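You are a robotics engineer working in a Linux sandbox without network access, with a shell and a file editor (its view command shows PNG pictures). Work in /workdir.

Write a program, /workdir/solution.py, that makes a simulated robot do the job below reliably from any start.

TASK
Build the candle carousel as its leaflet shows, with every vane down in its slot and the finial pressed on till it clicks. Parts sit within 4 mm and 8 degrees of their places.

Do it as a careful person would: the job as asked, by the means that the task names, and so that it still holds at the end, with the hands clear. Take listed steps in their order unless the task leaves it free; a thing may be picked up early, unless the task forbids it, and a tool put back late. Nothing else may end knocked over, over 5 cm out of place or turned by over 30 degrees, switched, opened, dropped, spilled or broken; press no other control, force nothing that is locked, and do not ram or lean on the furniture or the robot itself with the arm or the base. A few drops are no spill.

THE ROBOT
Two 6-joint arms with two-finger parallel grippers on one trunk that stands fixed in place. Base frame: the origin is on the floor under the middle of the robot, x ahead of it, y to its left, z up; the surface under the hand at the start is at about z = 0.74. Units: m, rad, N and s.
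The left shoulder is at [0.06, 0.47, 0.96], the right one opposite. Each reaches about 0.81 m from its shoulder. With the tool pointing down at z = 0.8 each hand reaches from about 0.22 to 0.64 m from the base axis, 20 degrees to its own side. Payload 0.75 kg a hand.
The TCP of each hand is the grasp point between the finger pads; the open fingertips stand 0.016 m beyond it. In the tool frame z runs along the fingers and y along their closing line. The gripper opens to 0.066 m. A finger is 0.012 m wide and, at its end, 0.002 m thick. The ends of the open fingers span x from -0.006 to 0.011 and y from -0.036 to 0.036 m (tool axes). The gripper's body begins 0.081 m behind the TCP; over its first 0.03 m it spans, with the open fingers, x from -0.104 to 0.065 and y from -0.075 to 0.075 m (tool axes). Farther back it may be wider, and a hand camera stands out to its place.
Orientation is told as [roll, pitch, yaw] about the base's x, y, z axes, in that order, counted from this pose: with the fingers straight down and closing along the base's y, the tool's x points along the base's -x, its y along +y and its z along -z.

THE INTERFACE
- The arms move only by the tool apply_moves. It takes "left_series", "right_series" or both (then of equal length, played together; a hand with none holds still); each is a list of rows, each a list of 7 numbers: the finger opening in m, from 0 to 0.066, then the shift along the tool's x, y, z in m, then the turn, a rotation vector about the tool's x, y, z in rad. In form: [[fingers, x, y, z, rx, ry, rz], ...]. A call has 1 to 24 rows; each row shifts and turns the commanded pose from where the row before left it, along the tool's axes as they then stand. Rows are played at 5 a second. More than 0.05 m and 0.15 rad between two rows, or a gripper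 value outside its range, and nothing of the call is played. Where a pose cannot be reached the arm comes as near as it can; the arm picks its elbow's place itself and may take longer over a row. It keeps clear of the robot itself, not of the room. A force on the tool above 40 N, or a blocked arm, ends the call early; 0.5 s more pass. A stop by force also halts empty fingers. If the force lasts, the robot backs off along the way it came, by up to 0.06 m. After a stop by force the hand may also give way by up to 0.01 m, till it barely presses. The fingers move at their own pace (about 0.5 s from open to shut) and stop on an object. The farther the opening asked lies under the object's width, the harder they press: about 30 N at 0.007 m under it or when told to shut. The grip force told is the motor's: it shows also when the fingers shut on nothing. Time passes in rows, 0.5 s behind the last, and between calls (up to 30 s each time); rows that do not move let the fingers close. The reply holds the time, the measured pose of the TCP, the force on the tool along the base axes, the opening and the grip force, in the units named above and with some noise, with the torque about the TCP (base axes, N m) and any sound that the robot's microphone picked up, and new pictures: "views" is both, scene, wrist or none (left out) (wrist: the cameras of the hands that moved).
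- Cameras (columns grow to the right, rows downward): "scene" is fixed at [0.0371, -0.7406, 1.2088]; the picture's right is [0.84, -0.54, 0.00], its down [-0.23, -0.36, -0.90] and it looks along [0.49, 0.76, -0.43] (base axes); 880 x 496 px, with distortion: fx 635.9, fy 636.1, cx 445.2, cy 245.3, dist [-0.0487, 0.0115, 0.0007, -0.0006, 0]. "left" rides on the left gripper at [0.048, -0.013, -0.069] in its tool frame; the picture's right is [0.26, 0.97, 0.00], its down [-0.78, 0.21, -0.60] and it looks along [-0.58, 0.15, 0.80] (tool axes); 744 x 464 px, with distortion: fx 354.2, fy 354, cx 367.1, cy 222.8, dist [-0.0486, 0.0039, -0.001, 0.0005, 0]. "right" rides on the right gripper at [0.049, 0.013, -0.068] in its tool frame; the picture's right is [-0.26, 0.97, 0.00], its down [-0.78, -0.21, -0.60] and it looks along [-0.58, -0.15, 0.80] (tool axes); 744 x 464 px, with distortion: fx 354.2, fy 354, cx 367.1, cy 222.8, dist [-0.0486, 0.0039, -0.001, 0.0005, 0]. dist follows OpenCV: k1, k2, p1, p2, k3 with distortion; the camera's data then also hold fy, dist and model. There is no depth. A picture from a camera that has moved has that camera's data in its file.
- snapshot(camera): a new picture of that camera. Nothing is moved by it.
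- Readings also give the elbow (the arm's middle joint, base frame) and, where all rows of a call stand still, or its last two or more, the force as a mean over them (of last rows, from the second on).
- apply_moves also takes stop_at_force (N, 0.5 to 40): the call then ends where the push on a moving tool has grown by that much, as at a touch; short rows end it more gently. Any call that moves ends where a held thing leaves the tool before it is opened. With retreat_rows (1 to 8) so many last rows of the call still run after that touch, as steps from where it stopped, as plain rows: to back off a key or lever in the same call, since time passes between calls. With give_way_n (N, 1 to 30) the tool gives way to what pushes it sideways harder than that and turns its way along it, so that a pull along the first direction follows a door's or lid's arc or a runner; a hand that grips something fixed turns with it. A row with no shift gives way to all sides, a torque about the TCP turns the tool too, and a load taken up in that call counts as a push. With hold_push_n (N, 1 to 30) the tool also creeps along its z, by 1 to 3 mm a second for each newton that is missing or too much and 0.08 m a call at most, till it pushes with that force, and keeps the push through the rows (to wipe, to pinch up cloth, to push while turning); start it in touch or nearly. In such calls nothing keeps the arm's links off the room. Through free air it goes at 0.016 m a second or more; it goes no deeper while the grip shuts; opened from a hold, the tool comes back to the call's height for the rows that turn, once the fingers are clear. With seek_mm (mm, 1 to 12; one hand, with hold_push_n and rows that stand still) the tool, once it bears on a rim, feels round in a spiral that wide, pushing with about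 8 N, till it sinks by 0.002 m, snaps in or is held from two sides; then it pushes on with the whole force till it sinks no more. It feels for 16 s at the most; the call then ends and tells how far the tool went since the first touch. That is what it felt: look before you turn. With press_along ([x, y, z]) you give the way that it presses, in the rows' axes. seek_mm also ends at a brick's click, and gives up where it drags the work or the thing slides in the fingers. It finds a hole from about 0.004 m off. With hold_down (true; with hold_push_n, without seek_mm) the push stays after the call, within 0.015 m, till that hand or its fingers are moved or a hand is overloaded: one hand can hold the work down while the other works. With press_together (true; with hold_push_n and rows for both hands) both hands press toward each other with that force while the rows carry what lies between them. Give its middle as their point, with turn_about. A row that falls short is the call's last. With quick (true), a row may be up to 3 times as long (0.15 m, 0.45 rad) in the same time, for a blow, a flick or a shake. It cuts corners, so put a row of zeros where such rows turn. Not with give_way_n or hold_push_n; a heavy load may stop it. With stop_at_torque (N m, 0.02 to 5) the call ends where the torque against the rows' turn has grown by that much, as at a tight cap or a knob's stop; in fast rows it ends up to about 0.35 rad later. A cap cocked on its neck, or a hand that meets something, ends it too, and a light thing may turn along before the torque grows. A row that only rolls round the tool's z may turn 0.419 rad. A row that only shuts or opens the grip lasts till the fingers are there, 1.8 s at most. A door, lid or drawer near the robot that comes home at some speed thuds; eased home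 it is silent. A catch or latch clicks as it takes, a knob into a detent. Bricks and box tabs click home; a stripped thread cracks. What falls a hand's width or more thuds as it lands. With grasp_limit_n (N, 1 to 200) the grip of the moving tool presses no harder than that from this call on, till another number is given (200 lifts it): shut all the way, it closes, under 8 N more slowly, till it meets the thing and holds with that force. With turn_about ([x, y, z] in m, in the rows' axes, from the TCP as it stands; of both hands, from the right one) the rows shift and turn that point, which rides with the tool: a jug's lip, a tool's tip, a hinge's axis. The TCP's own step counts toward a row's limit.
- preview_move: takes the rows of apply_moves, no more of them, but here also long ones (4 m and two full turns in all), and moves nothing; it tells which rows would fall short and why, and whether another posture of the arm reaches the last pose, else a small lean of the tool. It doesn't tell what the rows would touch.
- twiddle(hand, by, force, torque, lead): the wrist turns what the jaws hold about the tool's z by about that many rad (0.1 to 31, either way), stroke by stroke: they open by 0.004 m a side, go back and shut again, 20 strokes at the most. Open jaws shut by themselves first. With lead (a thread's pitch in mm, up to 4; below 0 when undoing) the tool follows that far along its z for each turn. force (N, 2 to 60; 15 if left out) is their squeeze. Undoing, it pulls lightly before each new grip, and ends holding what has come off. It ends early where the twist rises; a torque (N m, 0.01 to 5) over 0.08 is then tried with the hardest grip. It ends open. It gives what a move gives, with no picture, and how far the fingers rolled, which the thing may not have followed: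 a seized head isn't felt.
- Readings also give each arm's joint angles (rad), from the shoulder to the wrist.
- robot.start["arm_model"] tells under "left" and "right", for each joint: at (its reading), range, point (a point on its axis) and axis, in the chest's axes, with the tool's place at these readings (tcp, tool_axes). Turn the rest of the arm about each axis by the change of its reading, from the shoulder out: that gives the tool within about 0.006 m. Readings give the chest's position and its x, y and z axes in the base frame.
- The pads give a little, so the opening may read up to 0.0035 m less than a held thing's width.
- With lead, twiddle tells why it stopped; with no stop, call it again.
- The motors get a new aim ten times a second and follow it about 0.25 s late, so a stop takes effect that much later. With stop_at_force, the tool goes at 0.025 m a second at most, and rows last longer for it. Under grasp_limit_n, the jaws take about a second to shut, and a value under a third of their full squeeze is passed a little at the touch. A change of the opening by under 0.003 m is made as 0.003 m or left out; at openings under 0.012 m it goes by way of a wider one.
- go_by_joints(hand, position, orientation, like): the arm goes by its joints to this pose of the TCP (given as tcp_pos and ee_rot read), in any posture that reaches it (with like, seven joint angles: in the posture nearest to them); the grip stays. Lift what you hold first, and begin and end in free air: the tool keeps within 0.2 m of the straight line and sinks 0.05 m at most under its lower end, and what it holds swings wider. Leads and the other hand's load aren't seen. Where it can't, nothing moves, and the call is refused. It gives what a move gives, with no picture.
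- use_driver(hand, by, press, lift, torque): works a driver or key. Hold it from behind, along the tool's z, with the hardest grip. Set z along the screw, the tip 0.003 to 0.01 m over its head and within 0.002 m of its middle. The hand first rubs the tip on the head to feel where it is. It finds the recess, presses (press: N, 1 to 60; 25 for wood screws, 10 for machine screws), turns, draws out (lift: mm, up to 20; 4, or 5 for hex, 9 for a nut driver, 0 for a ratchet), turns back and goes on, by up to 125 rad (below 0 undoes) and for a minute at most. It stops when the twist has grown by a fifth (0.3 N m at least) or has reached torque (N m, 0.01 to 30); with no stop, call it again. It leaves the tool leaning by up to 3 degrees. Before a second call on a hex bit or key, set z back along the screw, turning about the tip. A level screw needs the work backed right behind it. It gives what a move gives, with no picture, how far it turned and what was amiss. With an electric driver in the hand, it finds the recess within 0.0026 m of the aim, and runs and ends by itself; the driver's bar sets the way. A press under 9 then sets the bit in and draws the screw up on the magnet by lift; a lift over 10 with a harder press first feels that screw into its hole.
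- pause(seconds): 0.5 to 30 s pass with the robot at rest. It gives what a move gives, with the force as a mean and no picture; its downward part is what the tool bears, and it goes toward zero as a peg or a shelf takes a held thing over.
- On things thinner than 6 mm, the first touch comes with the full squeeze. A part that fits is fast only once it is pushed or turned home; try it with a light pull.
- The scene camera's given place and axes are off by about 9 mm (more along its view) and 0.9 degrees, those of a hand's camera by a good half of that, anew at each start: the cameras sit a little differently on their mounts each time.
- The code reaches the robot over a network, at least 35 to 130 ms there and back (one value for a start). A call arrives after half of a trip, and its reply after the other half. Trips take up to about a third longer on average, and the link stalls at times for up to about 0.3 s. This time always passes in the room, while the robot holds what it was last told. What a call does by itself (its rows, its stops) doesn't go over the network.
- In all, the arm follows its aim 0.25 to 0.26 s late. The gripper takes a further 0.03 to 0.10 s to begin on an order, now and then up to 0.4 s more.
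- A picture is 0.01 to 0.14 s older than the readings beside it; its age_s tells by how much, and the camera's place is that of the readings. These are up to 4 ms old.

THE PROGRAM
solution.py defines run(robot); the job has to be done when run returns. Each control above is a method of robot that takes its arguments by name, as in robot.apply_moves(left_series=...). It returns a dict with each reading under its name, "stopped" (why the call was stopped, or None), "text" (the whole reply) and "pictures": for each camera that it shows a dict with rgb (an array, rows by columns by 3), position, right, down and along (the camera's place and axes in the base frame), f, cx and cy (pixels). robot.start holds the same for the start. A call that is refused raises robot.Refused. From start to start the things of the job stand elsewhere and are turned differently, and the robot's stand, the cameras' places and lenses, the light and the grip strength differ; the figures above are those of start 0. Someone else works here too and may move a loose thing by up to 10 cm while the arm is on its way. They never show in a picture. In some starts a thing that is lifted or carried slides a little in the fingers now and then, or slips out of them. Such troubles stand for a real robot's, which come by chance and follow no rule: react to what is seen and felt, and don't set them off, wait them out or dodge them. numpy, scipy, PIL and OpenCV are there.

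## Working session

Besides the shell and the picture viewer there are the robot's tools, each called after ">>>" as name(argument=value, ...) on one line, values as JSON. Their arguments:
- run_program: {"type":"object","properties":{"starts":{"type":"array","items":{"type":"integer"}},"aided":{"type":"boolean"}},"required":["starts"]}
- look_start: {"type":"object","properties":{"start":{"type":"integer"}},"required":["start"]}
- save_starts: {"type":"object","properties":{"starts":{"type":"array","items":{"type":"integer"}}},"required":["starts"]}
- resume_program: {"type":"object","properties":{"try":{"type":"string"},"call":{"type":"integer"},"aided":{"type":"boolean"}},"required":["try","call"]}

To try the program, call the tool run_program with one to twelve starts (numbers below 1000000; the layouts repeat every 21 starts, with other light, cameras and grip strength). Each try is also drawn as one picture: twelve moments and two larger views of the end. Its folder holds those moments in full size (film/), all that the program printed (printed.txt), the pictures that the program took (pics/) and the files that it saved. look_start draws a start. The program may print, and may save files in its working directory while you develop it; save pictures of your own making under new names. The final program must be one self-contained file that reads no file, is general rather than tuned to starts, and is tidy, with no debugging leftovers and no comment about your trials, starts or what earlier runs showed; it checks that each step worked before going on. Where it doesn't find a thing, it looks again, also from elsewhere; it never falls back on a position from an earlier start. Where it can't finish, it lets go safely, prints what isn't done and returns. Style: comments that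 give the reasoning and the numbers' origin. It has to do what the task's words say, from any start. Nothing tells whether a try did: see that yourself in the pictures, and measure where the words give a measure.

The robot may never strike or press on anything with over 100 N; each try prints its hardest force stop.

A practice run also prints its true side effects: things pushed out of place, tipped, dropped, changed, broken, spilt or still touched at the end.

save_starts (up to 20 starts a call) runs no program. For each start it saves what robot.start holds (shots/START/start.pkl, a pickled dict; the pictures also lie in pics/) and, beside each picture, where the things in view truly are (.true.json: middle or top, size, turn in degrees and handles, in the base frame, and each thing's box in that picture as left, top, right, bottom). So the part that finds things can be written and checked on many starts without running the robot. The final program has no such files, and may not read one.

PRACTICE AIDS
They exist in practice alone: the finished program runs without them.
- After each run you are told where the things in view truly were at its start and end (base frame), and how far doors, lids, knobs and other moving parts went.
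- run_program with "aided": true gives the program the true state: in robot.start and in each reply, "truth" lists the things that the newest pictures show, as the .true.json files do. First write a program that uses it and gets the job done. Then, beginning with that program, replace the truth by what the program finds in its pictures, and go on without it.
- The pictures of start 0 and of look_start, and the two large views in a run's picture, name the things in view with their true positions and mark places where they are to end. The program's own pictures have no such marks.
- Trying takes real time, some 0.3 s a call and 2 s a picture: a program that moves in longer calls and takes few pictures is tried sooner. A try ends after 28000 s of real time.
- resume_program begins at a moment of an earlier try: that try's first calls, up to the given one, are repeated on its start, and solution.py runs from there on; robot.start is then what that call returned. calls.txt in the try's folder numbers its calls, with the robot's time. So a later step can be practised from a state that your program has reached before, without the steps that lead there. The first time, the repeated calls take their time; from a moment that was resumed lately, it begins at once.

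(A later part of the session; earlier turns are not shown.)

```bash
cd /workdir; wc -l src/*.py; cp -r src src_ctx14; cat src/90_job.py
```

```text
   190 src/10_geom.py
    54 src/15_colour.py
   187 src/20_calib.py
   195 src/30_shape.py
    76 src/35_parts.py
   178 src/50_fit.py
   236 src/55_find.py
    20 src/56_kinds.py
    53 src/57_around.py
   254 src/60_rig.py
   159 src/70_room.py
   116 src/75_grips.py
   177 src/80_plan.py
   306 src/85_watch.py
   205 src/87_hands.py
   412 src/90_job.py
  2818 total
# ---------------------------------------------------------------------------------------------
# The job
# ---------------------------------------------------------------------------------------------

class Step:
    """A step of the leaflet: parts of one kind go onto seats (poses in their support's frame).
    On their way down they meet the support at the heights `entries` above the seat; a turn
    puts them off there as much as a shift of `lever` times its angle."""

    def __init__(self, name, support, seats, entries, lever=.01):
        self.kind, self.support, self.lever = KINDS[name], support, lever
        self.seats, self.entries = np.array(seats, float).reshape(-1, 4, 4), np.array(entries) * MM
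        self.seats[:, :3, 3] *= MM
        # Before it clicks, the finial stands 2 mm above its seat.
        self.clicks, self.within = name == 'finial', (1 if name == 'finial' else 2.2) * MM
        # Once it is let go, a vane droops by 3 degrees in its slot.
        self.sag = shift([.4 * MM, 0, .6 * MM]) @ turn(1, 3 * DEG) if name == 'vane' else np.eye(4)

    def nearest(self, seats, T):
        """The seat, turned as the part's symmetry allows, that is nearest to a pose in the support's frame."""
        options = self.kind.alike(seats)
        return options[norm(between(options, T) * (30, 30, 30, 1, 1, 1)).argmin()]


STEPS = [Step('platter', 'base', shift([0, 0, 19]), [23]),
         Step('tree', 'platter', shift(TREE_PLACES), [10.2]),
         Step('post', 'base', shift(POST_PLACES), [16]),
         Step('beam', 'base', shift([0, 0, 141]), [43, 15], .06),
         Step('taper', 'base', shift(CUP_PLACES), [12]),
         Step('hub', 'platter', shift([0, 0, 146.3]) @ turn(2, 30 * DEG), [18.7]),
         Step('vane', 'hub', SLOT_PLACES[0::2], [13.1], .015),
         Step('vane', 'hub', SLOT_PLACES[1::2], [13.1], .015),
         Step('finial', 'hub', shift([0, 0, 22]), [8])]


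class Mounting:
    """Puts a held part onto a seat, by what both hand cameras show of it and of its support."""

    def __init__(self, job, step, seat, part):
        self.job, self.rig, self.step, self.seat, self.part, self.hand = job, job.rig, step, seat, part, part.hand
        self.support, self.cameras = job.support(step), [part.hand]

    @property
    def point(self):
        return self.part.T[:3, 3]

    def tool_at(self, height):
        return shift(height * EZ) @ upright(self.support.T @ self.seat) @ inv(self.part.T)

    def off(self):
        return between(self.support.T @ self.seat, self.rig.tool(self.hand) @ self.part.T)

    def look(self, slide=1.5 * MM, swivel=.05, wide=False):
        job, support, views, known = self.job, self.support, self.rig.look(*self.cameras), self.support.T
        others = {support: support_spread(support)}
        job.track(views, self.part, slide, swivel, others=others, wide=wide)
        if not support.kind.fixed and (wide or support.points > 25 and support.match < .55):
            job.relocate(support, views, self.hand)
            job.track(views, self.part, slide, swivel, others=others)
        # Once it has been seen, it may well be hidden by the part that goes onto it.
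        if support.match < .42 and (wide or support.points > 25):
            job.place(support, known)
            if job.setbacks and support.points > 100 and support.match < .25 and not support.kind.fixed:
                job.forget(support)
            raise Trouble('the %s is not to be seen clearly' % support.kind.name)
        return self.off()

    def approach(self):
        """Hold the part over its seat, and bring the other hand's camera to look from the side."""
        job, hand, other, T = self.job, self.hand, OTHER[self.hand], self.tool_at(0)
        job.go_home(other)
        job.go(hand, inverse(hand, self.tool_at(self.step.entries[0] + HOVER)))
        coming = [part[:2] for back in (0, BACK_OFF)
                  for part in arm_parts(hand, inverse(hand, T @ shift(-back * EZ)), job.grip_of(self.part).opening[0])]
        mouth = np.vstack([circle(12, self.step.entries[0] / MM + h, n=8) for h in (0, 10)]) * MM
        eye = (self.rig.tool(hand) @ self.rig.calibration.eyes[hand])[:3, 3]
        for distance in (.15, .15, .2, .26):
            q = job.vantage(other, apply(self.support.T @ self.seat, mouth), distance, [eye], coming)
            if q is not None and job.go(other, q, insist=False):
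                self.cameras.append(other)
                break
        self.look(2 * MM, .1, wide=True)
        if norm(between(T, self.tool_at(0)) * (1, 1, 1, .04, .04, .01)) > 6 * MM:
            # It has slid on the way; the hand may have to stand quite otherwise now.
            route = job.route(self.step, self.support.T @ self.seat, job.solids([self.part]))
            grips, (T,) = route.mounting(hand, job.grip_of(self.part))
            if grips.cost[0] >= NEVER or norm(between(T, self.tool_at(0))[3:]) > .05:
                raise Trouble('the %s has slid in the fingers' % self.part.kind.name)

    def line_up(self, entry):
        """Hold the part 5 mm above an entry, on the shoulder's arc through it; False if it stays off."""
        rig, hand = self.rig, self.hand
        for _ in range(3):
            arc = rig.arc(hand, self.point)
            goal = shift(5 * MM * arc / arc[2]) @ self.tool_at(entry - .5 * MM)
            if norm(between(rig.tool(hand), goal)[:3]) > 7 * MM:
                rig.straight(hand, shift(2 * MM * EZ) @ goal, 4 * MM)
            if rig.settle(hand, goal, self.point, .5 * MM, 8, .25, self.step.lever) > 2 * MM:
                return False
            before = self.off()
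            if norm((self.look(.7 * MM, .02) - before)[:2]) < .4 * MM:
                break
        return True

    def enter(self, entry):
        """Line the part up and let it down into an entry, till that works."""
        rig, hand = self.rig, self.hand
        for _ in range(3 * len(self.cameras)):
            if self.line_up(entry):
                rig.sink(hand, self.point, self.off()[2] - entry + 6 * MM, learn=False)
            off = self.look()
            if off[2] < entry - 2.5 * MM and norm(off[:2]) < 3 * MM:
                return
            rig.sink(hand, self.point, min(off[2] - entry - 5 * MM, -3 * MM), learn=False)
        raise Trouble('the %s does not go on' % self.part.kind.name)

    def lower(self):
        """Take the part down to its seat. While it stays above it, it is set straight and pressed a little
        harder; but not if it has caught at the mouth, or if pressing only makes it swivel."""
        gap = self.step.entries[-1] - 4 * MM
        for extra in (1.5, 5, 10, 16):
            self.rig.straight(self.hand, self.tool_at(-extra * MM), 2.5 * MM, learn=False)
            before, gap = gap, self.look()[2]
            if not 1.5 * MM < gap < before + .5 * MM:
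                break
        # A taper that is well in its cup slides down the rest by itself.
        if gap > (7 if self.part.shape is TAPER else 3) * MM:
            # A part that is left jammed askew would lift its support on the way out.
            if norm(self.off()[3:]) < .3:
                self.rig.straight(self.hand, self.tool_at(gap), 2.5 * MM, learn=False)
            raise Trouble('the %s does not go down' % self.part.kind.name)

    def press_home(self, snaps):
        """Press the part on, a little harder each time, till it is heard to snap. The shaft would give
        way to any side, so the hand keeps over the place where it stood before."""
        rig, hand, seat = self.rig, self.hand, upright(self.support.T @ self.seat)
        for force in (2, 5, 8, 12, 16, 21, 26, 31):
            off = self.off()
            if rig.snaps > snaps or norm(off[:2]) > 2.5 * MM or off[2] > self.step.entries[0] or norm(off[3:5]) > .2:
                break
            rig.press(hand, shift(off[2] * EZ) @ seat @ inv(self.part.T), self.point, force)
            self.look()
        rig.press(hand, rig.tool(hand), self.point, 0)
        if rig.snaps == snaps and self.off()[2] > self.step.within:
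            raise Trouble('the %s does not click' % self.part.kind.name)

    def run(self):
        job, rig, hand, part, support = self.job, self.rig, self.hand, self.part, self.support
        self.approach()
        untouched, snaps = support.T, rig.snaps
        try:
            for entry in self.step.entries:
                self.enter(entry)
            self.press_home(snaps) if self.step.clicks else self.lower()
        except Trouble:
            # What has snapped on is let go where it is; a pull would lift the hub with it.
            if rig.snaps == snaps:
                if job.holds(hand):
                    rise = self.step.entries[0] + HOVER - self.off()[2]
                    rig.straight(hand, shift(rise * EZ) @ rig.tool(hand), 3 * MM, learn=False)
                raise
        finally:
            # The tower rights itself once nothing pushes it; only its spin stays.
            job.place(support, pose(swing(support.T[:3, 2], untouched[:3, 2]) @ support.T[:3, :3], untouched[:3, 3]))
        opening = job.grip_of(part).opening[0]
        part.T, part.hand = support.T @ self.seat @ self.step.sag, None
        job.let_go(hand, opening)
        if not job.confirm(self.step, part, rig.look(*self.cameras), hand):
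            job.forget(part)
            raise Trouble('the %s does not sit in its place' % part.kind.name)


class Job(Hands):
    """Works through the leaflet."""

    MOST_TROUBLES = 32

    def __init__(self, robot):
        super().__init__(robot)
        self.shunned, self.trying, self.rest, self.setbacks = [], None, np.eye(4), 0
        self.fetches, self.all_handy = 8, False

    def support(self, step):
        return self.all_of(step.support)[0]

    def route(self, step, seats, solids):
        return Route(self.arms, step.kind, solids, seats, step.entries[0], self.shunned, self.mat[0][0, 3] - self.mat[1] - .02)

    def free_seats(self, step):
        taken = [body.T[:3, 3] for body in self.all_of(step.kind.name) if body in self.mounted]
        near = 8 * MM if step.kind.count > 1 else np.inf
        return step.seats[[all(norm(T[:3, 3] - p) > near for p in taken) for T in self.support(step).T @ step.seats]]

    def due(self):
        return next((step for step in STEPS if len(self.free_seats(step))), None)

    def seat_order(self, step):
        """The free seats; first those that would lose most by waiting until the others are taken."""
        seats, support, now, losses = self.free_seats(step), self.support(step), self.solids(), []
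        for k, seat in enumerate(support.T @ seats if len(seats) > 1 else ()):
            later = Solids(now.placed + [(step.kind.shape, T) for T in support.T @ np.delete(seats, k, 0)])
            a, b = (sum(min(holding(solids, arm, GRIPS[step.kind.name], step.kind.alike(seat), step.entries[0] + HOVER)[0].cost.min(), 5)
                        for arm in self.arms.values()) for solids in (now, later))
            losses.append(b - a + seat[0, 3])
        return seats[np.argsort(losses or [0])[::-1], None]

    def choose(self, step, seats, zones):
        """The loose part that is easiest to take to a seat, with its hand, grip and tool pose; or None."""
        plans = []
        for skew, enough in ((0, 7), (35, NEVER), (75, NEVER)):
            for part in self.loose(step.kind.name):
                route = self.route(step, self.support(step).T @ seats, self.solids([part], zones=zones))
                cost, hand, chain, _ = route.plan({hand: route.picks(hand, part, skew) for hand in HANDS})
                plans.append((cost, part, hand, chain, route))
                if cost < 1.5:
                    break
            if min(plan[0] for plan in plans) < enough:
                break
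        cost, part, hand, chain, route = min(plans, key=lambda plan: plan[0])
        if cost < NEVER:
            return part, hand, chain[0], route.tool_for(hand, chain[0], part)

    def in_danger(self):
        """A loose part that the growing carousel would make hard to get at, and how to take it now; or None."""
        def best_pick(solids):
            route = self.route(step, seats, solids)
            for skew in (0, 35):
                hand, grip = min(((hand, route.picks(hand, part, skew).best(1)) for hand in HANDS),
                                 key=lambda option: option[1].cost.min(initial=NEVER))
                if (cost := grip.cost.min(initial=NEVER)) < 4:
                    break
            return cost, cost < NEVER and (part, hand, grip, route.tool_for(hand, grip, part))

        built, gone, poses = [], [], {'base': self.base.T}
        for step in STEPS:
            seats = poses[step.support] @ step.seats
            built, poses[step.kind.name] = built + [(step.kind.shape, T) for T in seats], seats[0]
            for part in self.loose(step.kind.name):
                later = best_pick(Solids(self.solids(gone + [part]).placed + built[:-1]))[0]
                if later >= 4 and (now := best_pick(self.solids([part])))[0] < later - 1.5:
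                    return now[1]
            gone += self.loose(step.kind.name) * (step.kind.name != 'vane')

    def fetch_early(self):
        """Move such a part to a handier place."""
        choice = self.in_danger()
        self.all_handy = not choice
        if choice:
            self.fetches -= 1
            self.take(choice)
            self.put_down(choice[0])

    def take(self, choice):
        self.trying = choice[3]
        if not self.pick(*choice):
            self.trying = None
            raise Trouble('the %s has shifted' % choice[0].kind.name)

    def confirm(self, step, part, views, hand):
        """Count a part as mounted if the views show it on a free seat, well within the task's limits."""
        support, seats = self.support(step), self.free_seats(step)
        expected, known = inv(support.T) @ part.T, support.T
        self.measure(views, {support: support_spread(support)}, hand, 10)
        if not support.kind.fixed and support.points > 25 and support.match < .62:
            self.relocate(support, views, hand)
        # A fit that reaches far may take one edge of a thin part for the other; so a short one comes first.
        seen = support.T
        for start, reach, least in ((seen, 4, .7), (known, 4, .7), (seen, 10, .55), (known, 20, .6)):
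            self.place(support, start)
            part.T = start @ expected
            for spread in (2.5 * MM, 1.5 * MM):
                self.measure(views, {part: part.kind.spread(spread), support: support_spread(support)}, hand, reach)
            T = inv(support.T) @ part.T
            off = between(step.nearest(seats, T), T)
            if part.match > least and norm(off[:2]) < 3 * MM and off[2] < step.within and norm(off[3:5]) < 6 * DEG:
                self.mounted[part] = support
                break
        else:
            # Fits that have gone astray must not leave the support out of its place.
            self.place(support, seen)
            part.T = seen @ expected
        if part.shape is HUB:
            # Any slot may count as the first. The one that faces away from the robot is hard to get
            # at between two vanes, so it is made one of the first three.
            part.T = max(part.kind.alike(part.T), key=lambda T: T[:3, 0] @ (1, -.18, 0))
        return part in self.mounted

    def find_on_seats(self, step, views):
        """What was lost near the carousel may well sit in its place."""
        kind, support = step.kind, self.support(step)
        for seat in self.free_seats(step):
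            P = apply(support.T @ seat, kind.marks)
            if kind.name in self.missing() and any(lost is kind and norm(at - P.mean(0)) < .12 for lost, at in self.losses):
                self.lost.append(Body(kind.shape, support.T @ seat))
                self.look_round(P, views)
                near = best_views(views, P, 4)
                if near and not support.kind.fixed:
                    self.relocate(support, near, near[0].hand)
                part = refine(near, kind, [support.T @ seat @ step.sag], self.things)
                if part.match > .66:
                    self.things.append(part)
                    self.confirm(step, part, near, near[0].hand)

    def find_again(self, step):
        """Look for what was lost or never found."""
        views, count, self.all_handy = [], len(self.things) + max(len(self.lost), 1), False
        for each in STEPS:
            if any(body in self.mounted for body in self.all_of(each.support)):
                self.find_on_seats(each, views)
        self.search(views, count)
        if len(self.free_seats(step)) and not self.loose(step.kind.name):
            raise Trouble('no %s is to be found' % step.kind.name, 12)

    def bring(self, step):
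        """Take one part to one of the step's free seats, or as far as it can be taken for now."""
        part, order = self.load('left') or self.load('right'), self.seat_order(step)
        if part and (part.kind is not step.kind or self.setbacks > 3):
            # A part that keeps giving trouble in the hand gets a fresh start from the mat.
            self.setbacks = 0
            return self.put_down(part)
        if not part:
            self.setbacks = 0
            if self.lost or not self.loose(step.kind.name):
                return self.find_again(step)
            if self.fetches and not self.all_handy:
                return self.fetch_early()
            # Only a part that cannot be had otherwise is fetched through the zones.
            k, choice = next(((k, choice) for count in (None, 4, 0) for k, seats in enumerate(order)
                              if (choice := self.choose(step, seats, self.zones[:count]))), (0, None))
            if not choice:
                self.look_closer(self.loose(step.kind.name))
                raise Trouble('no %s can be taken to its place' % step.kind.name, 6)
            part, order = choice[0], order[k:]
            self.take(choice)
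        for seats in order:
            for _ in range(4):
                route, held = self.route(step, self.support(step).T @ seats, self.solids([part])), self.grip_of(part)
                cost, hand, chain, T = route.plan({part.hand: held})
                if cost >= NEVER:
                    break
                if len(chain) == 1:
                    self.trying = route.mounting(hand, held)[1][0]
                    seat = step.nearest(seats, inv(self.support(step).T) @ self.trying @ part.T)
                    return Mounting(self, step, seat, part).run()
                self.hand_over(part, T, *chain[:2])
        self.put_down(part)
        raise Trouble('the %s could not be taken to its place in that grip' % step.kind.name)

    def recover(self, trouble):
        """Take note of what went wrong, so that the next try is another one."""
        print('Trying again, since %s.' % trouble)
        if self.trying is not None:
            self.shunned.append(self.trying)
        for hand in HANDS:
            if self.load(hand) and not self.holds(hand):
                self.forget(self.load(hand))
        part = self.load('left') or self.load('right')
        self.setbacks = self.setbacks + 1 + (part.match < .45) if part else 0

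    def inspect(self):
        """Look at the finished carousel from several sides; what isn't seen in its place is looked for anew."""
        parts, views = [body for body in self.mounted if body.kind.name in ('tree', 'taper', 'vane', 'finial')], []
        self.look_round(np.array([body.middle for body in parts]), views, 3)
        for support in self.all_of('base') + self.all_of('platter') + self.all_of('hub'):
            near = best_views(views, apply(support.T, support.kind.marks), 4)
            if near and support.kind.fixed:
                self.measure(near, {support: 3 * support_spread(support)}, near[0].hand, 16)
            elif near:
                self.relocate(support, near, near[0].hand)
        for part in parts:
            near = best_views(views, apply(part.T, part.kind.marks), 4, [body for body in self.things if body is not part])
            if near and (seen := self.sighted(part, near, near[0].hand)).points > 100 and seen.match < .4:
                self.forget(part)

    def build(self):
        """Do what is due till all is done and has been inspected."""
        troubles, inspected = 0, False
        while (step := self.due()) or not inspected:
            self.trying = None
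            try:
                if step:
                    self.bring(step)
                else:
                    inspected = True
                    self.inspect()
            except Trouble as trouble:
                troubles += trouble.weight
                if troubles > self.MOST_TROUBLES:
                    raise
                self.recover(trouble)

    def finish(self):
        """Put down what is still held, take the hands away and tell what is left to do."""
        for hand in HANDS:
            with suppress(Trouble):
                if self.load(hand) and self.holds(hand):
                    self.put_down(self.load(hand))
            with suppress(Trouble):
                self.go_home(hand)
        done = [body.kind.name for body in self.mounted]
        left = [name for name in dict.fromkeys(step.kind.name for step in STEPS) if done.count(name) < KINDS[name].count]
        print('Not done: %s.' % ', '.join(left) if left else 'The carousel is built.')


def run(robot):
    job = Job(robot)
    try:
        job.survey()
        job.build()
    except Trouble as trouble:
        print('Giving up, since %s.' % trouble)
    job.finish()
```

```bash
cd /workdir; cat src/85_watch.py src/87_hands.py
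```

```text
# ---------------------------------------------------------------------------------------------
# Keeping track of the room
# ---------------------------------------------------------------------------------------------

# Postures of the left arm that show the table from many sides with every joint at varied angles,
# which the calibration needs; the hand stays 0.2 m above the table. The right arm mirrors them.
SURVEY = np.array([
    [-.92, -.09, 1.85, .46, 1.55, 1.01], [.3, .07, 1.84, -.74, 1.56, .5], [-.29, .08, 1.67, .13, 1.08, 2.19],
    [-.41, .46, 1.01, -.18, 1.57, 2.26], [-.8, .47, 1.21, .7, 1.21, 2.07], [-.78, .31, 1.3, -.08, 1.36, 2.62],
    [.09, .09, 1.82, -.76, 1.06, -1.62], [-.81, -.49, 2.4, .64, .59, -2.2], [-.9, .09, 1.66, .05, .87, -1.07]])
# In these orders the arms are never in each other's way.
SURVEYS = {'left': SURVEY, 'right': SURVEY[[0, 8, 4, 7, 6, 2, 5, 3, 1]] * (-1, 1, 1, -1, 1, -1)}
# The part of the table that the arms can work on, a little above its top.
GROUND = np.stack(grid(np.linspace(.2, .78, 20), np.linspace(-.52, .52, 35), [TABLE + .02]), -1)


def upright(T):
    return pose(swing(T[:3, 2], EZ) @ T[:3, :3], T[:3, 3])


def lay_to_rest(body, mat):
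    """Put right what pictures leave open: no part stands on its tip, and what nearly stands, stands."""
    name, up = body.kind.name, body.T[2, 2]
    if name == 'beam' and abs(body.T[2, 0]) > .8:
        return
    if name == 'beam':
        body.T = body.T @ turned(5, 1, 180 * (up < 0))[0]
    elif up < -.9 and not body.kind.fold:
        body.T = body.T @ body.kind.likes[1]
    elif up < -.9 and name == 'vane' and body.T[2, 3] > TABLE + .036:
        # It stands in a rack, which hides its tab; blade and block are much the same upside down.
        body.T = body.T @ VANE_FLIP
    if body.T[2, 2] > np.cos((54 if name == 'beam' and abs(body.T[2, 1]) < .03 else 9) * DEG) and name != 'vane':
        middle = shift(body.shape.middle)
        body.T = upright(body.T @ middle) @ inv(middle)
        # A taper's foot is hidden in its rack, where it stands on the mat.
        body.T[2, 3] = max(body.T[2, 3], mat[2, 3] - 1 * MM if name == 'taper' else 0)


def support_spread(support):
    """The base stays put; platter and hub spin freely and rock a little on their pins."""
    rock, spin = (.008, .01) if support.kind.fixed else (.015, .08)
    return np.array([1.5 * MM, 1.5 * MM, 1.5 * MM, rock, rock, spin])


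class Watch:
    """The rig, and what it knows of the things around it."""

    def __init__(self, robot):
        self.rig, self.things, self.around, self.zones = Rig(robot), [], [], []
        self.arms, self.mounted, self.lost, self.losses, self.base = self.rig.arms, {}, [], [], None
        # How far the right arm is off the left one, beyond what the calibration has found.
        self.apart = np.zeros(3)
        # Till the base is found, the mat may be anywhere within reach.
        self.mat = shift([.49, 0, TABLE + 8 * MM]), .29, .52

    def load(self, hand):
        return next((body for body in self.things if body.hand == hand), None)

    def all_of(self, name):
        return [body for body in self.things if body.kind.name == name]

    def loose(self, name):
        return [body for body in self.all_of(name) if body not in self.mounted]

    def solids(self, without=(), arms=(), zones=None):
        """Everything that stands in the room, the zones, and the given arms with what they hold."""
        placed = [(body.shape, body.pose(self.rig.stances))
                  for body in self.things + self.lost + self.around + (self.zones if zones is None else zones)
                  if body not in without and body.hand in (None, *arms)]
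        for hand in arms:
            placed += [part[:2] for part in arm_parts(hand, self.rig.joints(hand), self.arms[hand].stance.opening)]
        return Solids(placed)

    def go(self, hand, goal, insist=True, zones=()):
        """Take an arm to a posture, round whatever is in its way; tells whether there was a way."""
        start, arm = self.rig.joints(hand), self.arms[hand]
        if travel(start, goal) < 3 * MM:
            return True
        # It keeps out of all zones but those in which it begins or ends.
        ends = arm_parts(hand, np.array([start, goal]), arm.stance.opening, self.load(hand))
        zones = [zone for zone in [*self.zones, *zones] if Solids([(zone.shape, zone.T)]).least_gap(ends).min() > 0]
        for caution in (1, .6, .35, .15) if insist else (1,):
            way = find_way(arm, start, goal, self.solids((), [OTHER[hand]], zones), arm.stance.opening, self.load(hand), caution)
            if way:
                with suppress(*[Trouble] * (not insist)):
                    self.rig.follow({hand: paced(start, *way)})
                    return True
        if insist:
            raise Trouble('there is no clear way for the %s arm' % hand)
        return False

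    def rise_above(self, hand, zone):
        """Take an arm out of a zone upwards, with as little of a move to the side as may be."""
        arm, T, n = self.arms[hand], self.rig.tool(hand), 400
        back = DICE.random((n, 1)) ** 2 * unit(SHOULDER[hand] - T[:3, 3]) * (.15, .15, 0)
        ways = np.vstack([np.zeros(3), back + DICE.uniform(0, .25, (n, 1)) * EZ])
        q = inverse(hand, shift(ways) @ T)
        gaps = self.solids((), [OTHER[hand]], [zone]).least_gap(arm_parts(hand, q, arm.stance.opening, self.load(hand)))
        costs = awkwardness(arm, q) + 5 * travel(q, q[0]) + 20 * norm(ways[:, :2]) + NEVER * (gaps < ROOMY)
        if gaps[0] < ROOMY and costs.min() < NEVER:
            self.go(hand, q[costs.argmin()], insist=False)

    def go_home(self, hand):
        if travel(self.rig.joints(hand), HOME[hand]) > .03:
            self.go(hand, HOME[hand])

    def vantage(self, hand, P, distance, seen_from=(), coming=()):
        """A posture from which a hand's camera sees most of the points P, from a new side; it
        leaves room for the shapes that are `coming`. None if there is no such posture."""
        arm, n, point = self.arms[hand], 6000, P.mean(0)
        azimuth, rise = DICE.uniform(-np.pi, np.pi, n), DICE.uniform(15, 80, n) * DEG
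        far = distance * DICE.uniform(.9, 1.9, n)
        # The points are put a little above the picture's middle, clear of the camera's own fingers.
        eyes = (shift(point) @ turn(2, azimuth) @ turn(1, rise + np.pi / 2) @ shift(-np.outer(far, EZ))
                @ turn(2, DICE.uniform(-np.pi, np.pi, n)) @ turn(0, -.15))
        q = inverse(hand, eyes @ inv(self.rig.calibration.eyes[hand]))
        costs = awkwardness(arm, q) + 2 * far / distance + .7 * travel(q, self.rig.joints(hand))
        for eye in seen_from:
            apart = angle_between(eyes[:, :3, 3] - point, eye - point)
            costs += 4 * (1 - np.sin(apart)) ** 2 / len(seen_from) ** .5
        solids = Solids(self.solids(arms=[OTHER[hand]]).placed + list(coming))
        order = np.argsort(costs)[:min(250, (costs < NEVER).sum())]
        order = order[solids.least_gap(arm_parts(hand, q[order], arm.stance.opening, self.load(hand))) >= ROOMY][:30]
        screens = [(shape, T, 0.) for shape, T in solids.placed[:len(solids.placed) - len(coming)]]
        for k in order:
            costs[k] += 6 * (1 - unhidden(P, eyes[k, :3, 3], screens).mean())
        return q[order[costs[order].argmin()]] if len(order) else None

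    def survey(self):
        """Look round with both arms, calibrate them and find the kit."""
        rig = self.rig
        views = [rig.view(hand, rig.robot.start['pictures'][hand]) for hand in HANDS]
        for k in range(len(SURVEY) + 1):
            ends = {hand: (rig.joints(hand), np.vstack([SURVEYS[hand], HOME[hand]])[k]) for hand in HANDS}
            count = int(max(max(travel(a, b) / .033, abs(b - a).sum() / .12) for a, b in ends.values())) + 4
            along = .5 - .5 * np.cos(np.linspace(0, np.pi, count + 1)[1:, None])
            rig.follow({hand: a + (b - a) * along for hand, (a, b) in ends.items()})
            views += rig.look(*HANDS * (k < len(SURVEY)))
        rig.calibration.adjust(views, feature_tracks(views))
        rig.note(rig.reply)
        self.find_kit(views)

    def find_kit(self, views):
        self.around, self.zones = surroundings(*self.mat, self.rig.calibration.cloud)
        self.search(views, 1)
        if not self.things:
            raise Trouble('the base is not to be seen')
        self.base = base = self.things[0]
        # The base is the same after half a turn; the racks tell which way round the mat lies.
        base.T = pose(turn(2, wrap(heading(base.T[:3, 0]), np.pi)), base.T[:3, 3])
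        options = [Body(RACKS, T, kind=KINDS['racks']) for T in base.kind.alike(base.T)]
        for racks in options:
            fit(views, {racks: racks.kind.spread(2 * MM) * (1, 1, .3, 1, 1, 1)}, [base], 8)
        self.things.append(racks := max(options, key=lambda racks: racks.match))
        self.mounted[base] = None
        self.mat = pose(upright(racks.T), base.T[:3, 3]) @ shift(MAT_MIDDLE), *MAT_HALVES
        self.around, self.zones = surroundings(*self.mat, self.rig.calibration.cloud)
        self.detect(views, GROUND, .62)
        self.search(views, sum(kind.count for kind in KINDS.values()))

    def missing(self):
        return [name for name, kind in KINDS.items() if len(self.all_of(name)) < kind.count]

    def detect(self, views, P, least):
        """Add what is missing of the kit, as far as the views show it over the points P."""
        volume = Volume(views, (*P.min(0)[:2] - .03, TABLE - .009), (*P.max(0)[:2] + .03, .9),
                        [body for body in self.things if body.hand is None], self.mat)
        for name in self.missing() if self.base else ['base']:
            kind, standing = KINDS[name], [body for body in self.things if body.hand is None]
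            hints = [body.T for body in self.lost if body.shape is kind.shape]
            for body in find(volume, views, kind, kind.count - len(self.all_of(name)), standing, least, hints):
                lay_to_rest(body, self.mat[0])
                self.things.append(body)

    def forget(self, body):
        """A part is not where it was thought to be. Till it is found, the arms keep clear of that place."""
        self.lost.append(Body(body.shape, body.pose(self.rig.stances)))
        self.losses.append((body.kind, self.lost[-1].middle))
        self.things.remove(body)
        self.mounted.pop(body, None)
        for rider in [rider for rider, support in self.mounted.items() if support is body]:
            self.forget(rider)

    def look_round(self, P, views, times=3):
        """Add to the views till they show nearly all of the points P so many times, from near."""
        def shown(view):
            eye = view.T[:3, 3]
            screens = view.grippers() + [(body.shape, body.pose(view.stances), 0.) for body in self.things if not body.hand]
            return view.contains(view.project(P), 20) & (norm(P - eye) < .38) & unhidden(P, eye, screens)

        # What is missing may stand anywhere; the arms keep above it.
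        tops = [max(KINDS[name].shape.corners[:, 2].max(), .07) for name in self.missing() if not KINDS[name].fixed]
        unseen = [block((-1, 1), (-1, 1), (-.02, max(tops) + 5 * MM), self.mat[0])] if tops else []
        for hand, zone in itertools.product(HANDS, unseen):
            self.rise_above(hand, zone)
        near, lack = norm(P[:, None] - P) < .1, np.full(len(P), float(times)) - sum(map(shown, views))
        while (need := near @ np.maximum(lack, 0)).max() > .3 * near.sum(1).max():
            patch = near[need.argmax()]
            middle = P[patch].mean(0)
            eyes = [view.T[:3, 3] for view in best_views(views, P[patch], times)]
            # What no camera gets to see is given up after a few tries.
            lack[patch] -= .5
            for hand in sorted(HANDS, key=lambda hand: norm(SHOULDER[hand] - middle) + .3 * bool(self.load(hand))):
                q = self.vantage(hand, P[patch], .19, eyes, [(zone.shape, zone.T) for zone in unseen])
                if q is not None and self.go(hand, q, False, unseen):
                    views += self.rig.look(hand)
                    lack -= shown(views[-1]) * np.where(patch, .5, 1)
                    break

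    def search(self, views, count):
        """Look till so many things are known: where some were lost, then farther and farther round."""
        for radius, times, least in ((.13, 4, .7), (.26, 3, .68), (99, 0, .7), (99, 4, .58)):
            away = norm(GROUND[:, None, :2] - np.reshape([body.middle[:2] for body in self.lost], (-1, 2))).min(1, initial=9)
            P = GROUND[away < radius]
            if len(P) and len(self.things) < count and self.missing():
                self.look_round(P, views, times)
                self.recheck(views)
                self.detect(views, GROUND[away < radius + .06], least)
        self.lost = []

    def look_closer(self, parts):
        views = []
        for part in parts:
            self.look_round(apply(part.T, part.kind.marks), views)
        self.recheck(views)

    def recheck(self, views):
        """Put right the loose parts that the views show, and forget those that are not there."""
        for body in [body for body in self.things if not (body in self.mounted or body.hand or body.kind.fixed)]:
            seen = refine(views, body.kind, [body.T], [other for other in self.things if other is not body], 2.5 * MM)
            # A poor sight may show that a part has moved, but does not better a pose that still holds.
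            moved = norm(seen.middle - body.middle) > 4 * MM
            if seen.points > (80 if moved else 200) and seen.match > (.62 if moved else .75):
                body.T = seen.T
                lay_to_rest(body, self.mat[0])
            elif seen.points > 120 and seen.match < .45:
                self.forget(body)

    def riders(self, support):
        """The trees on the platter and the vanes in the hub hide much of it, but show how it has spun."""
        return [body for body, below in self.mounted.items() if below is support and body.shape in (TREE, VANE)]

    def anchor(self, hand):
        return self.arms[hand].stance, self.apart * (1 if hand == 'left' else -1)

    def measure(self, views, spreads, hand, reach=8):
        """Fit bodies for the use of one arm as it stands; what is mounted on them moves along."""
        before = {body: body.T for body in spreads}
        poses = fit(views, spreads, self.things, reach, *self.anchor(hand),
                    [(rider, body) for body in spreads for rider in self.riders(body)])
        other, body = self.arms[OTHER[hand]].stance, next(iter(spreads))
        if other in poses and body.hand and body.match > .7:
            point = body.pose(self.rig.stances)[:3, 3]
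            self.apart = (self.apart + (apply(poses[other] @ inv(other.T), point) - point) * (1 if hand == 'left' else -1)) / 2
        for body, T in before.items():
< truncated lines 257-265 >
...part.T)
        fit(views, {seen: part.kind.spread(2 * MM)}, [body for body in self.things if body is not part], 8, *self.anchor(hand))
        return seen

    def relocate(self, support, views, hand):
        """Find the platter or the hub again when it may have spun farther than one fit follows."""
        def fitted(angle):
            self.place(support, start @ turn(2, angle))
            self.measure(views, {support: 2 * support_spread(support)}, hand, 12)
            # Unless the pictures clearly say otherwise, it has hardly spun.
            found = support.points * (support.match - .35) * (.8 - .1 * abs(angle) if abs(angle) > .1 else 1)
            return found if support.match > .55 else -abs(angle), angle, support.T, support.match, support.points

        start, side, riders = support.T, 360 // support.kind.fold, self.riders(support)
        spots = apply(inv(start), np.reshape([rider.T[:3, 3] for rider in riders], (-1, 3)))
        period = next(angle for angle in range(side, 361, side)
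                      if all(norm(spots - spot).min() < 8 * MM for spot in apply(turn(2, angle * DEG), spots)))
        results = [fitted(0)]
        results += map(fitted, wrap(np.arange(15, period * (support.match < .62), 15) * DEG, period * DEG))
        _, angle, T, support.match, support.points = max(results, key=lambda result: result[0])
        # Its sides look alike; only riders that are clearly missed tell that it has spun by whole sides.
        best = -np.inf, T, riders
        for spin in sorted(wrap(angle + np.arange(0, period, side) * DEG, period * DEG), key=abs):
            if best[0] < -20 * abs(spin):
                self.place(support, T @ turn(2, spin - angle))
                seen = [self.sighted(rider, views, hand) for rider in riders]
                best = max(best, (sum(min(body.evidence, 0) for body in seen) - 20 * abs(spin), support.T, seen),
                           key=lambda option: option[0])
        self.place(support, best[1])
        # Riders settle in their play as others are added.
        for rider, seen in zip(riders, best[2]):
            rider.T = seen.T if seen.match > .75 and seen.points > 60 else rider.T

    def place(self, body, T):
        self.move_riders(body, T @ inv(body.T))
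        body.T = T

    def move_riders(self, body, move):
        for rider, support in self.mounted.items():
            if support is body:
                rider.T = move @ rider.T
                self.move_riders(rider, move)
# ---------------------------------------------------------------------------------------------
# Taking, passing and putting down parts
# ---------------------------------------------------------------------------------------------

def in_hand(body, slide, swivel):
    """How far a held part may be off: the pads centre and align it, but it may slide and swivel."""
    return carried_over(np.array([slide, .6 * MM, slide, .06, swivel, .04]), inv(body.T) @ shift(PADS))


# Slides (m) and swivels (rad) between the pads that are too large for one fit to follow.
SLIDES = shift(PADS) @ twist([np.eye(6)[k] * size * sign for k, size in ((0, .005), (2, .005), (4, .16))
                              for sign in (1, -1, 2, -2)]) @ shift(-PADS)


class Hands(Watch):
    """What the hands do with a part, each time with a check that it worked."""

    def holds(self, hand):
        return self.arms[hand].stance.opening > .4 * MM

    def grip_of(self, part):
        # The pads give by about 1.2 mm.
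        return Grips.of(inv(part.T), self.arms[part.hand].stance.opening + 1.2 * MM)

    def grasp(self, hand, part, grip, goal):
        """Line the open fingers up before a part, slide them over it and shut them."""
        rig, arm, before = self.rig, self.arms[hand], goal @ shift(-BACK_OFF * EZ)
        if norm(between(rig.tool(hand), before)[:2]) > 2 * MM:
            rig.settle(hand, before, PADS, 1.5 * MM, 3)
        try:
            rig.straight(hand, goal, 4 * MM)
            # The table may stop the fingertips early; that does no harm.
            there = rig.settle(hand, goal, PADS, .8 * MM, 5) < (3 if part.hand else 5.5) * MM
            reached = rig.tool(hand)
            # The pads give by up to 3.5 mm; a wider reading means that they sit on something else.
            if not (there and -3.5 * MM < rig.fingers(hand, 0) - grip.width[0] < 1.7 * MM and self.holds(hand)):
                raise Trouble('the fingers did not get the %s' % part.kind.name)
        except Trouble:
            self.let_go(hand, max(grip.opening[0], arm.stance.opening + 6 * MM * (arm.grip == 0)))
            raise
        return reached

    def let_go(self, hand, opening):
        """Open the fingers and draw them back. A stop by force halts them, so they may need telling again."""
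        for _ in range(3):
            with suppress(Trouble):
                self.rig.fingers(hand, opening)
                return self.rig.straight(hand, self.rig.tool(hand) @ shift(-BACK_OFF * EZ), 5 * MM, learn=False)

    def track(self, views, part, slide, swivel, hand=None, others=None, wide=False):
        """Measure how a part lies in its hand, along with other bodies; gives the fitted poses."""
        hand, before, expected = hand or part.hand, part.match, Body(part.shape, part.T)

        def measured(reach=10):
            return self.measure(views, {part: in_hand(part, slide, swivel), **(others or {})}, hand, reach)

        if not self.holds(part.hand):
            raise Trouble('the %s has slipped out' % part.kind.name)
        poses = measured()
        for attempt in range(5 * (wide or part.match < .85 * before)):
            if attempt and part.match > .82:
                break
            # First come slides from the best pose so far, then random poses round the expected one.
            moves = DICE.multivariate_normal(np.zeros(6), in_hand(expected, 3 * MM, .1), 10)
            starts = [*(expected.T @ twist(moves) if attempt % 2 else SLIDES @ part.T)]
            # A vane's tab may only now have come into sight, on the other side than was thought.
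            starts += [part.T @ VANE_FLIP] * (part.shape is VANE and not attempt)
            trials = [Body(part.shape, T, part.hand) for T in starts]
            for trial in trials:
                fit(views, {trial: in_hand(trial, 2 * MM, .08)}, [body for body in self.things if body is not part],
                    16 if attempt else 6, *self.anchor(hand))
            best = max(trials, key=lambda trial: trial.evidence)
            # A few points more or less prove nothing; one camera alone often sees only a few.
            if best.evidence > part.evidence + 10:
                part.T = best.T
                poses = measured(16 if attempt else 10)
        if part.match < .45:
            raise Trouble('the %s does not lie in the hand as expected' % part.kind.name)
        return poses

    def lift(self, hand, part, grip):
        """Lift a part off its place. One that has jammed in its rack is let go, or the whole mat would come along."""
        rig, low = self.rig, self.rig.tool(hand)
        rig.straight(hand, shift(LIFT * EZ) @ low, 5 * MM, learn=False)
        # A free lift ends less than 4 mm short, or else with less than 10 N.
        if rig.tool(hand)[2, 3] < low[2, 3] + LIFT - 4 * MM and rig.reply[hand + '_ft_force'][2] < -10:
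            rig.straight(hand, low, 5 * MM, learn=False)
            self.release(part, grip.opening[0])
            raise Trouble('the %s is stuck' % part.kind.name)

    def release(self, part, opening):
        """Let go of a part that is not mounted; where it comes to rest has to be looked for."""
        hand = part.hand
        part.T, part.hand = self.rig.tool(hand) @ part.T, None
        self.forget(part)
        self.let_go(hand, opening)

    def crowded(self, part, planned, T, grip, views):
        """Whether open fingers at T would come much nearer to another thing than at the planned pose."""
        def gap(T):
            others = Solids((body.shape, body.T) for body in self.things if body is not part and not body.hand)
            return others.least_gap(gripper_parts(T @ shift(-np.outer((0, .5), BACK_OFF * EZ)), grip.opening[0])).min()

        racks, = self.all_of('racks')
        known, least = racks.T, np.clip(gap(planned) - 2 * MM, -.7 * MM, 3 * MM)
        # A knock may have shifted the mat with its racks.
        if RACKS.distance(apply(inv(known), part.middle[None]))[0] < .07:
            self.measure(views, {racks: racks.kind.spread(2.5 * MM)}, views[0].hand, 16)
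            racks.T = racks.T if racks.evidence > 10 else known
        return gap(T) < least

    def pick(self, part, hand, grip, T):
        """Take a loose part in a grip, with the tool at about T; False if it lies too far from there."""
        rig, arm, planned = self.rig, self.arms[hand], part.T
        self.go_home(OTHER[hand])
        # The fingers may still be round the last part, or close beside it.
        sweep = np.linspace(arm.stance.opening, grip.opening[0], 4)
        if np.ptp(sweep) > 2 * MM and self.solids().least_gap(gripper_parts(np.array([rig.tool(hand)] * 4), sweep)).min() < 8 * MM:
            self.go_home(hand)
        rig.fingers(hand, grip.opening[0])
        # It looks from some way off first, in case the part has been moved, and again from near.
        stops = inverse(hand, shift(np.outer((.05, .025, 0), EZ)) @ T @ shift(-np.outer((2, 1.6, 1), BACK_OFF * EZ)))
        fit_for_use = ((awkwardness(arm, stops) < NEVER) & (abs(stops - stops[2]).max(1) < 1)
                       & (self.solids().least_gap(arm_parts(hand, stops, grip.opening[0])) > 12 * MM))
        # What stands level stays so; and its height is known from what it rests on.
        views, spread, up = [], part.kind.spread(2.5 * MM), part.T[2, :3]
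        spread[3:5] = np.minimum(spread[3:5], .02 if up[2] > .9999 else 1)
        spread = np.diag(spread ** 2 + 1e-12) - np.pad(np.outer(up, up), (0, 3)) * ((2.5 * MM) ** 2 - (1.1 * MM) ** 2)
        for q in [*stops[:2][fit_for_use[:2]][:1], stops[2]]:
            self.go(hand, q)
            views += rig.look(hand)
            self.measure(views, {part: spread}, hand, 12)
            self.measure(views[-1:], {part: part.kind.spread(.3 * MM)}, hand, 4)
            if part.points > 30 and part.match < .48:
                self.forget(part)
                raise Trouble('the %s is not where it was' % part.kind.name)
        goal = part.T @ inv(planned) @ T
        if norm(between(T, goal) * (1, 1, 1, .03, .03, .03)) > 8 * MM or self.crowded(part, T, goal, grip, views):
            return False
        try:
            reached = self.grasp(hand, part, grip, goal)
        except Trouble:
            self.forget(part)
            raise
        part.T, part.hand, self.rest = inv(grip.G[0]) @ grip.open_at[0] @ inv(reached) @ part.T, hand, part.T
        self.lift(hand, part, grip)
        self.track(rig.look(hand), part, 2 * MM, .12, wide=True)
        return True

    def check_grips(self, part, taken):
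        if pair_costs(self.grip_of(part), taken)[0] >= NEVER:
            raise Trouble('the %s has slid in the fingers' % part.kind.name)

    def hand_over(self, part, T, held, taken):
        """Pass a part from the grip `held`, with that hand's tool at T, into the grip `taken`."""
        rig, giver, taker = self.rig, part.hand, OTHER[part.hand]
        self.go_home(taker)
        self.go(giver, inverse(giver, T))
        # The two cameras will see the part along the fingers; a look from the side tells its depth.
        there, wider, views = rig.tool(giver) @ part.T, taken.widened(6 * MM), []
        eyes = [(T @ rig.calibration.eyes[hand])[:3, 3] for hand, T in ((giver, rig.tool(giver)), (taker, there @ taken.G[0]))]
        rig.fingers(taker, OPEN)
        q = self.vantage(taker, apply(there, part.kind.marks), .15, eyes)
        if q is not None and self.go(taker, q, insist=False):
            views = rig.look(taker)
            self.track(views + rig.look(giver), part, 1.5 * MM, .06, taker, wide=True)
            self.check_grips(part, taken)
        taken = wider if pair_costs(held, wider)[0] < pair_costs(held, taken)[0] + .5 else taken
        rig.fingers(taker, taken.opening[0])
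        self.go(taker, inverse(taker, rig.tool(giver) @ part.T @ taken.G[0] @ shift(-BACK_OFF * EZ)))
        for view in views:
            view.stances = view.stances | {giver: self.arms[giver].stance}
        poses = self.track(views + rig.look(*HANDS), part, 1 * MM, .04, taker, wide=True)
        self.check_grips(part, taken)
        there = poses[self.arms[giver].stance] @ part.T
        part.T, part.hand = inv(self.grasp(taker, part, taken, there @ taken.G[0])) @ there, taker
        self.let_go(giver, held.opening[0])
        self.track(rig.look(*HANDS), part, 2 * MM, .12, wide=True)

    def put_down(self, part):
        """Set a held part down on a free and handy place of the mat: upright, as it lay, or else anyhow."""
        rig, hand, held, (mat, deep, wide), n = self.rig, part.hand, self.grip_of(part), self.mat, 1500
        self.go_home(OTHER[hand])
        others, solids = Solids((body.shape, body.T) for body in self.things if not body.hand), self.solids([part])
        pointing_down = tool_turn(0, DICE.uniform(.2, 1, n), DICE.uniform(-np.pi, np.pi, n)) @ part.T
        # A vane cannot stand on its tab.
        for drop, turned_so in itertools.product((0, 7 * MM), [np.eye(4), self.rest, pointing_down][part.shape is VANE:]):
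            places = apply(mat, DICE.uniform(-1, 1, (n, 3)) * (deep - .05, wide - .05, 0))
            T = shift(places) @ pose(turn(2, DICE.uniform(-np.pi, np.pi, n)) @ turned_so, np.zeros(3)) @ shift(-part.shape.middle)
            T[:, 2, 3] += mat[2, 3] - apply(T, part.shape.corners)[..., 2].min(1)
            # The arms work best 0.33 to 0.55 m from a shoulder, well away from the carousel and from other parts.
            reach = np.min([norm((places - shoulder)[:, :2]) for shoulder in SHOULDER.values()], 0)
            gaps = others.gap(part.shape, T, .04)
            costs = np.maximum(abs(reach - .44) - .11, 0) + np.maximum(.2 - norm(places - self.base.T[:3, 3]), 0) - 3 * gaps
            free = (gaps > .012) & (solids.gap(part.shape, shift(.012 * EZ) @ T) > 8 * MM)
            # Should the fingers stick out below it, the part has to drop the last few millimetres.
            T = shift(drop * EZ) @ T[free][np.argsort(costs[free])]
            for some in np.split(T, (25, 100))[:2]:
                if len(some):
                    grips, (tool,) = holding(solids, self.arms[hand], held, part.kind.alike(some), LIFT)
                    if grips.cost[0] < NEVER:
                        self.go(hand, inverse(hand, shift(LIFT * EZ) @ tool))
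                        rig.straight(hand, shift(-2 * MM * EZ) @ tool, 3 * MM, learn=False)
                        return self.release(part, held.opening[0])
        raise Trouble('there is no place to put the %s down' % part.kind.name)
```

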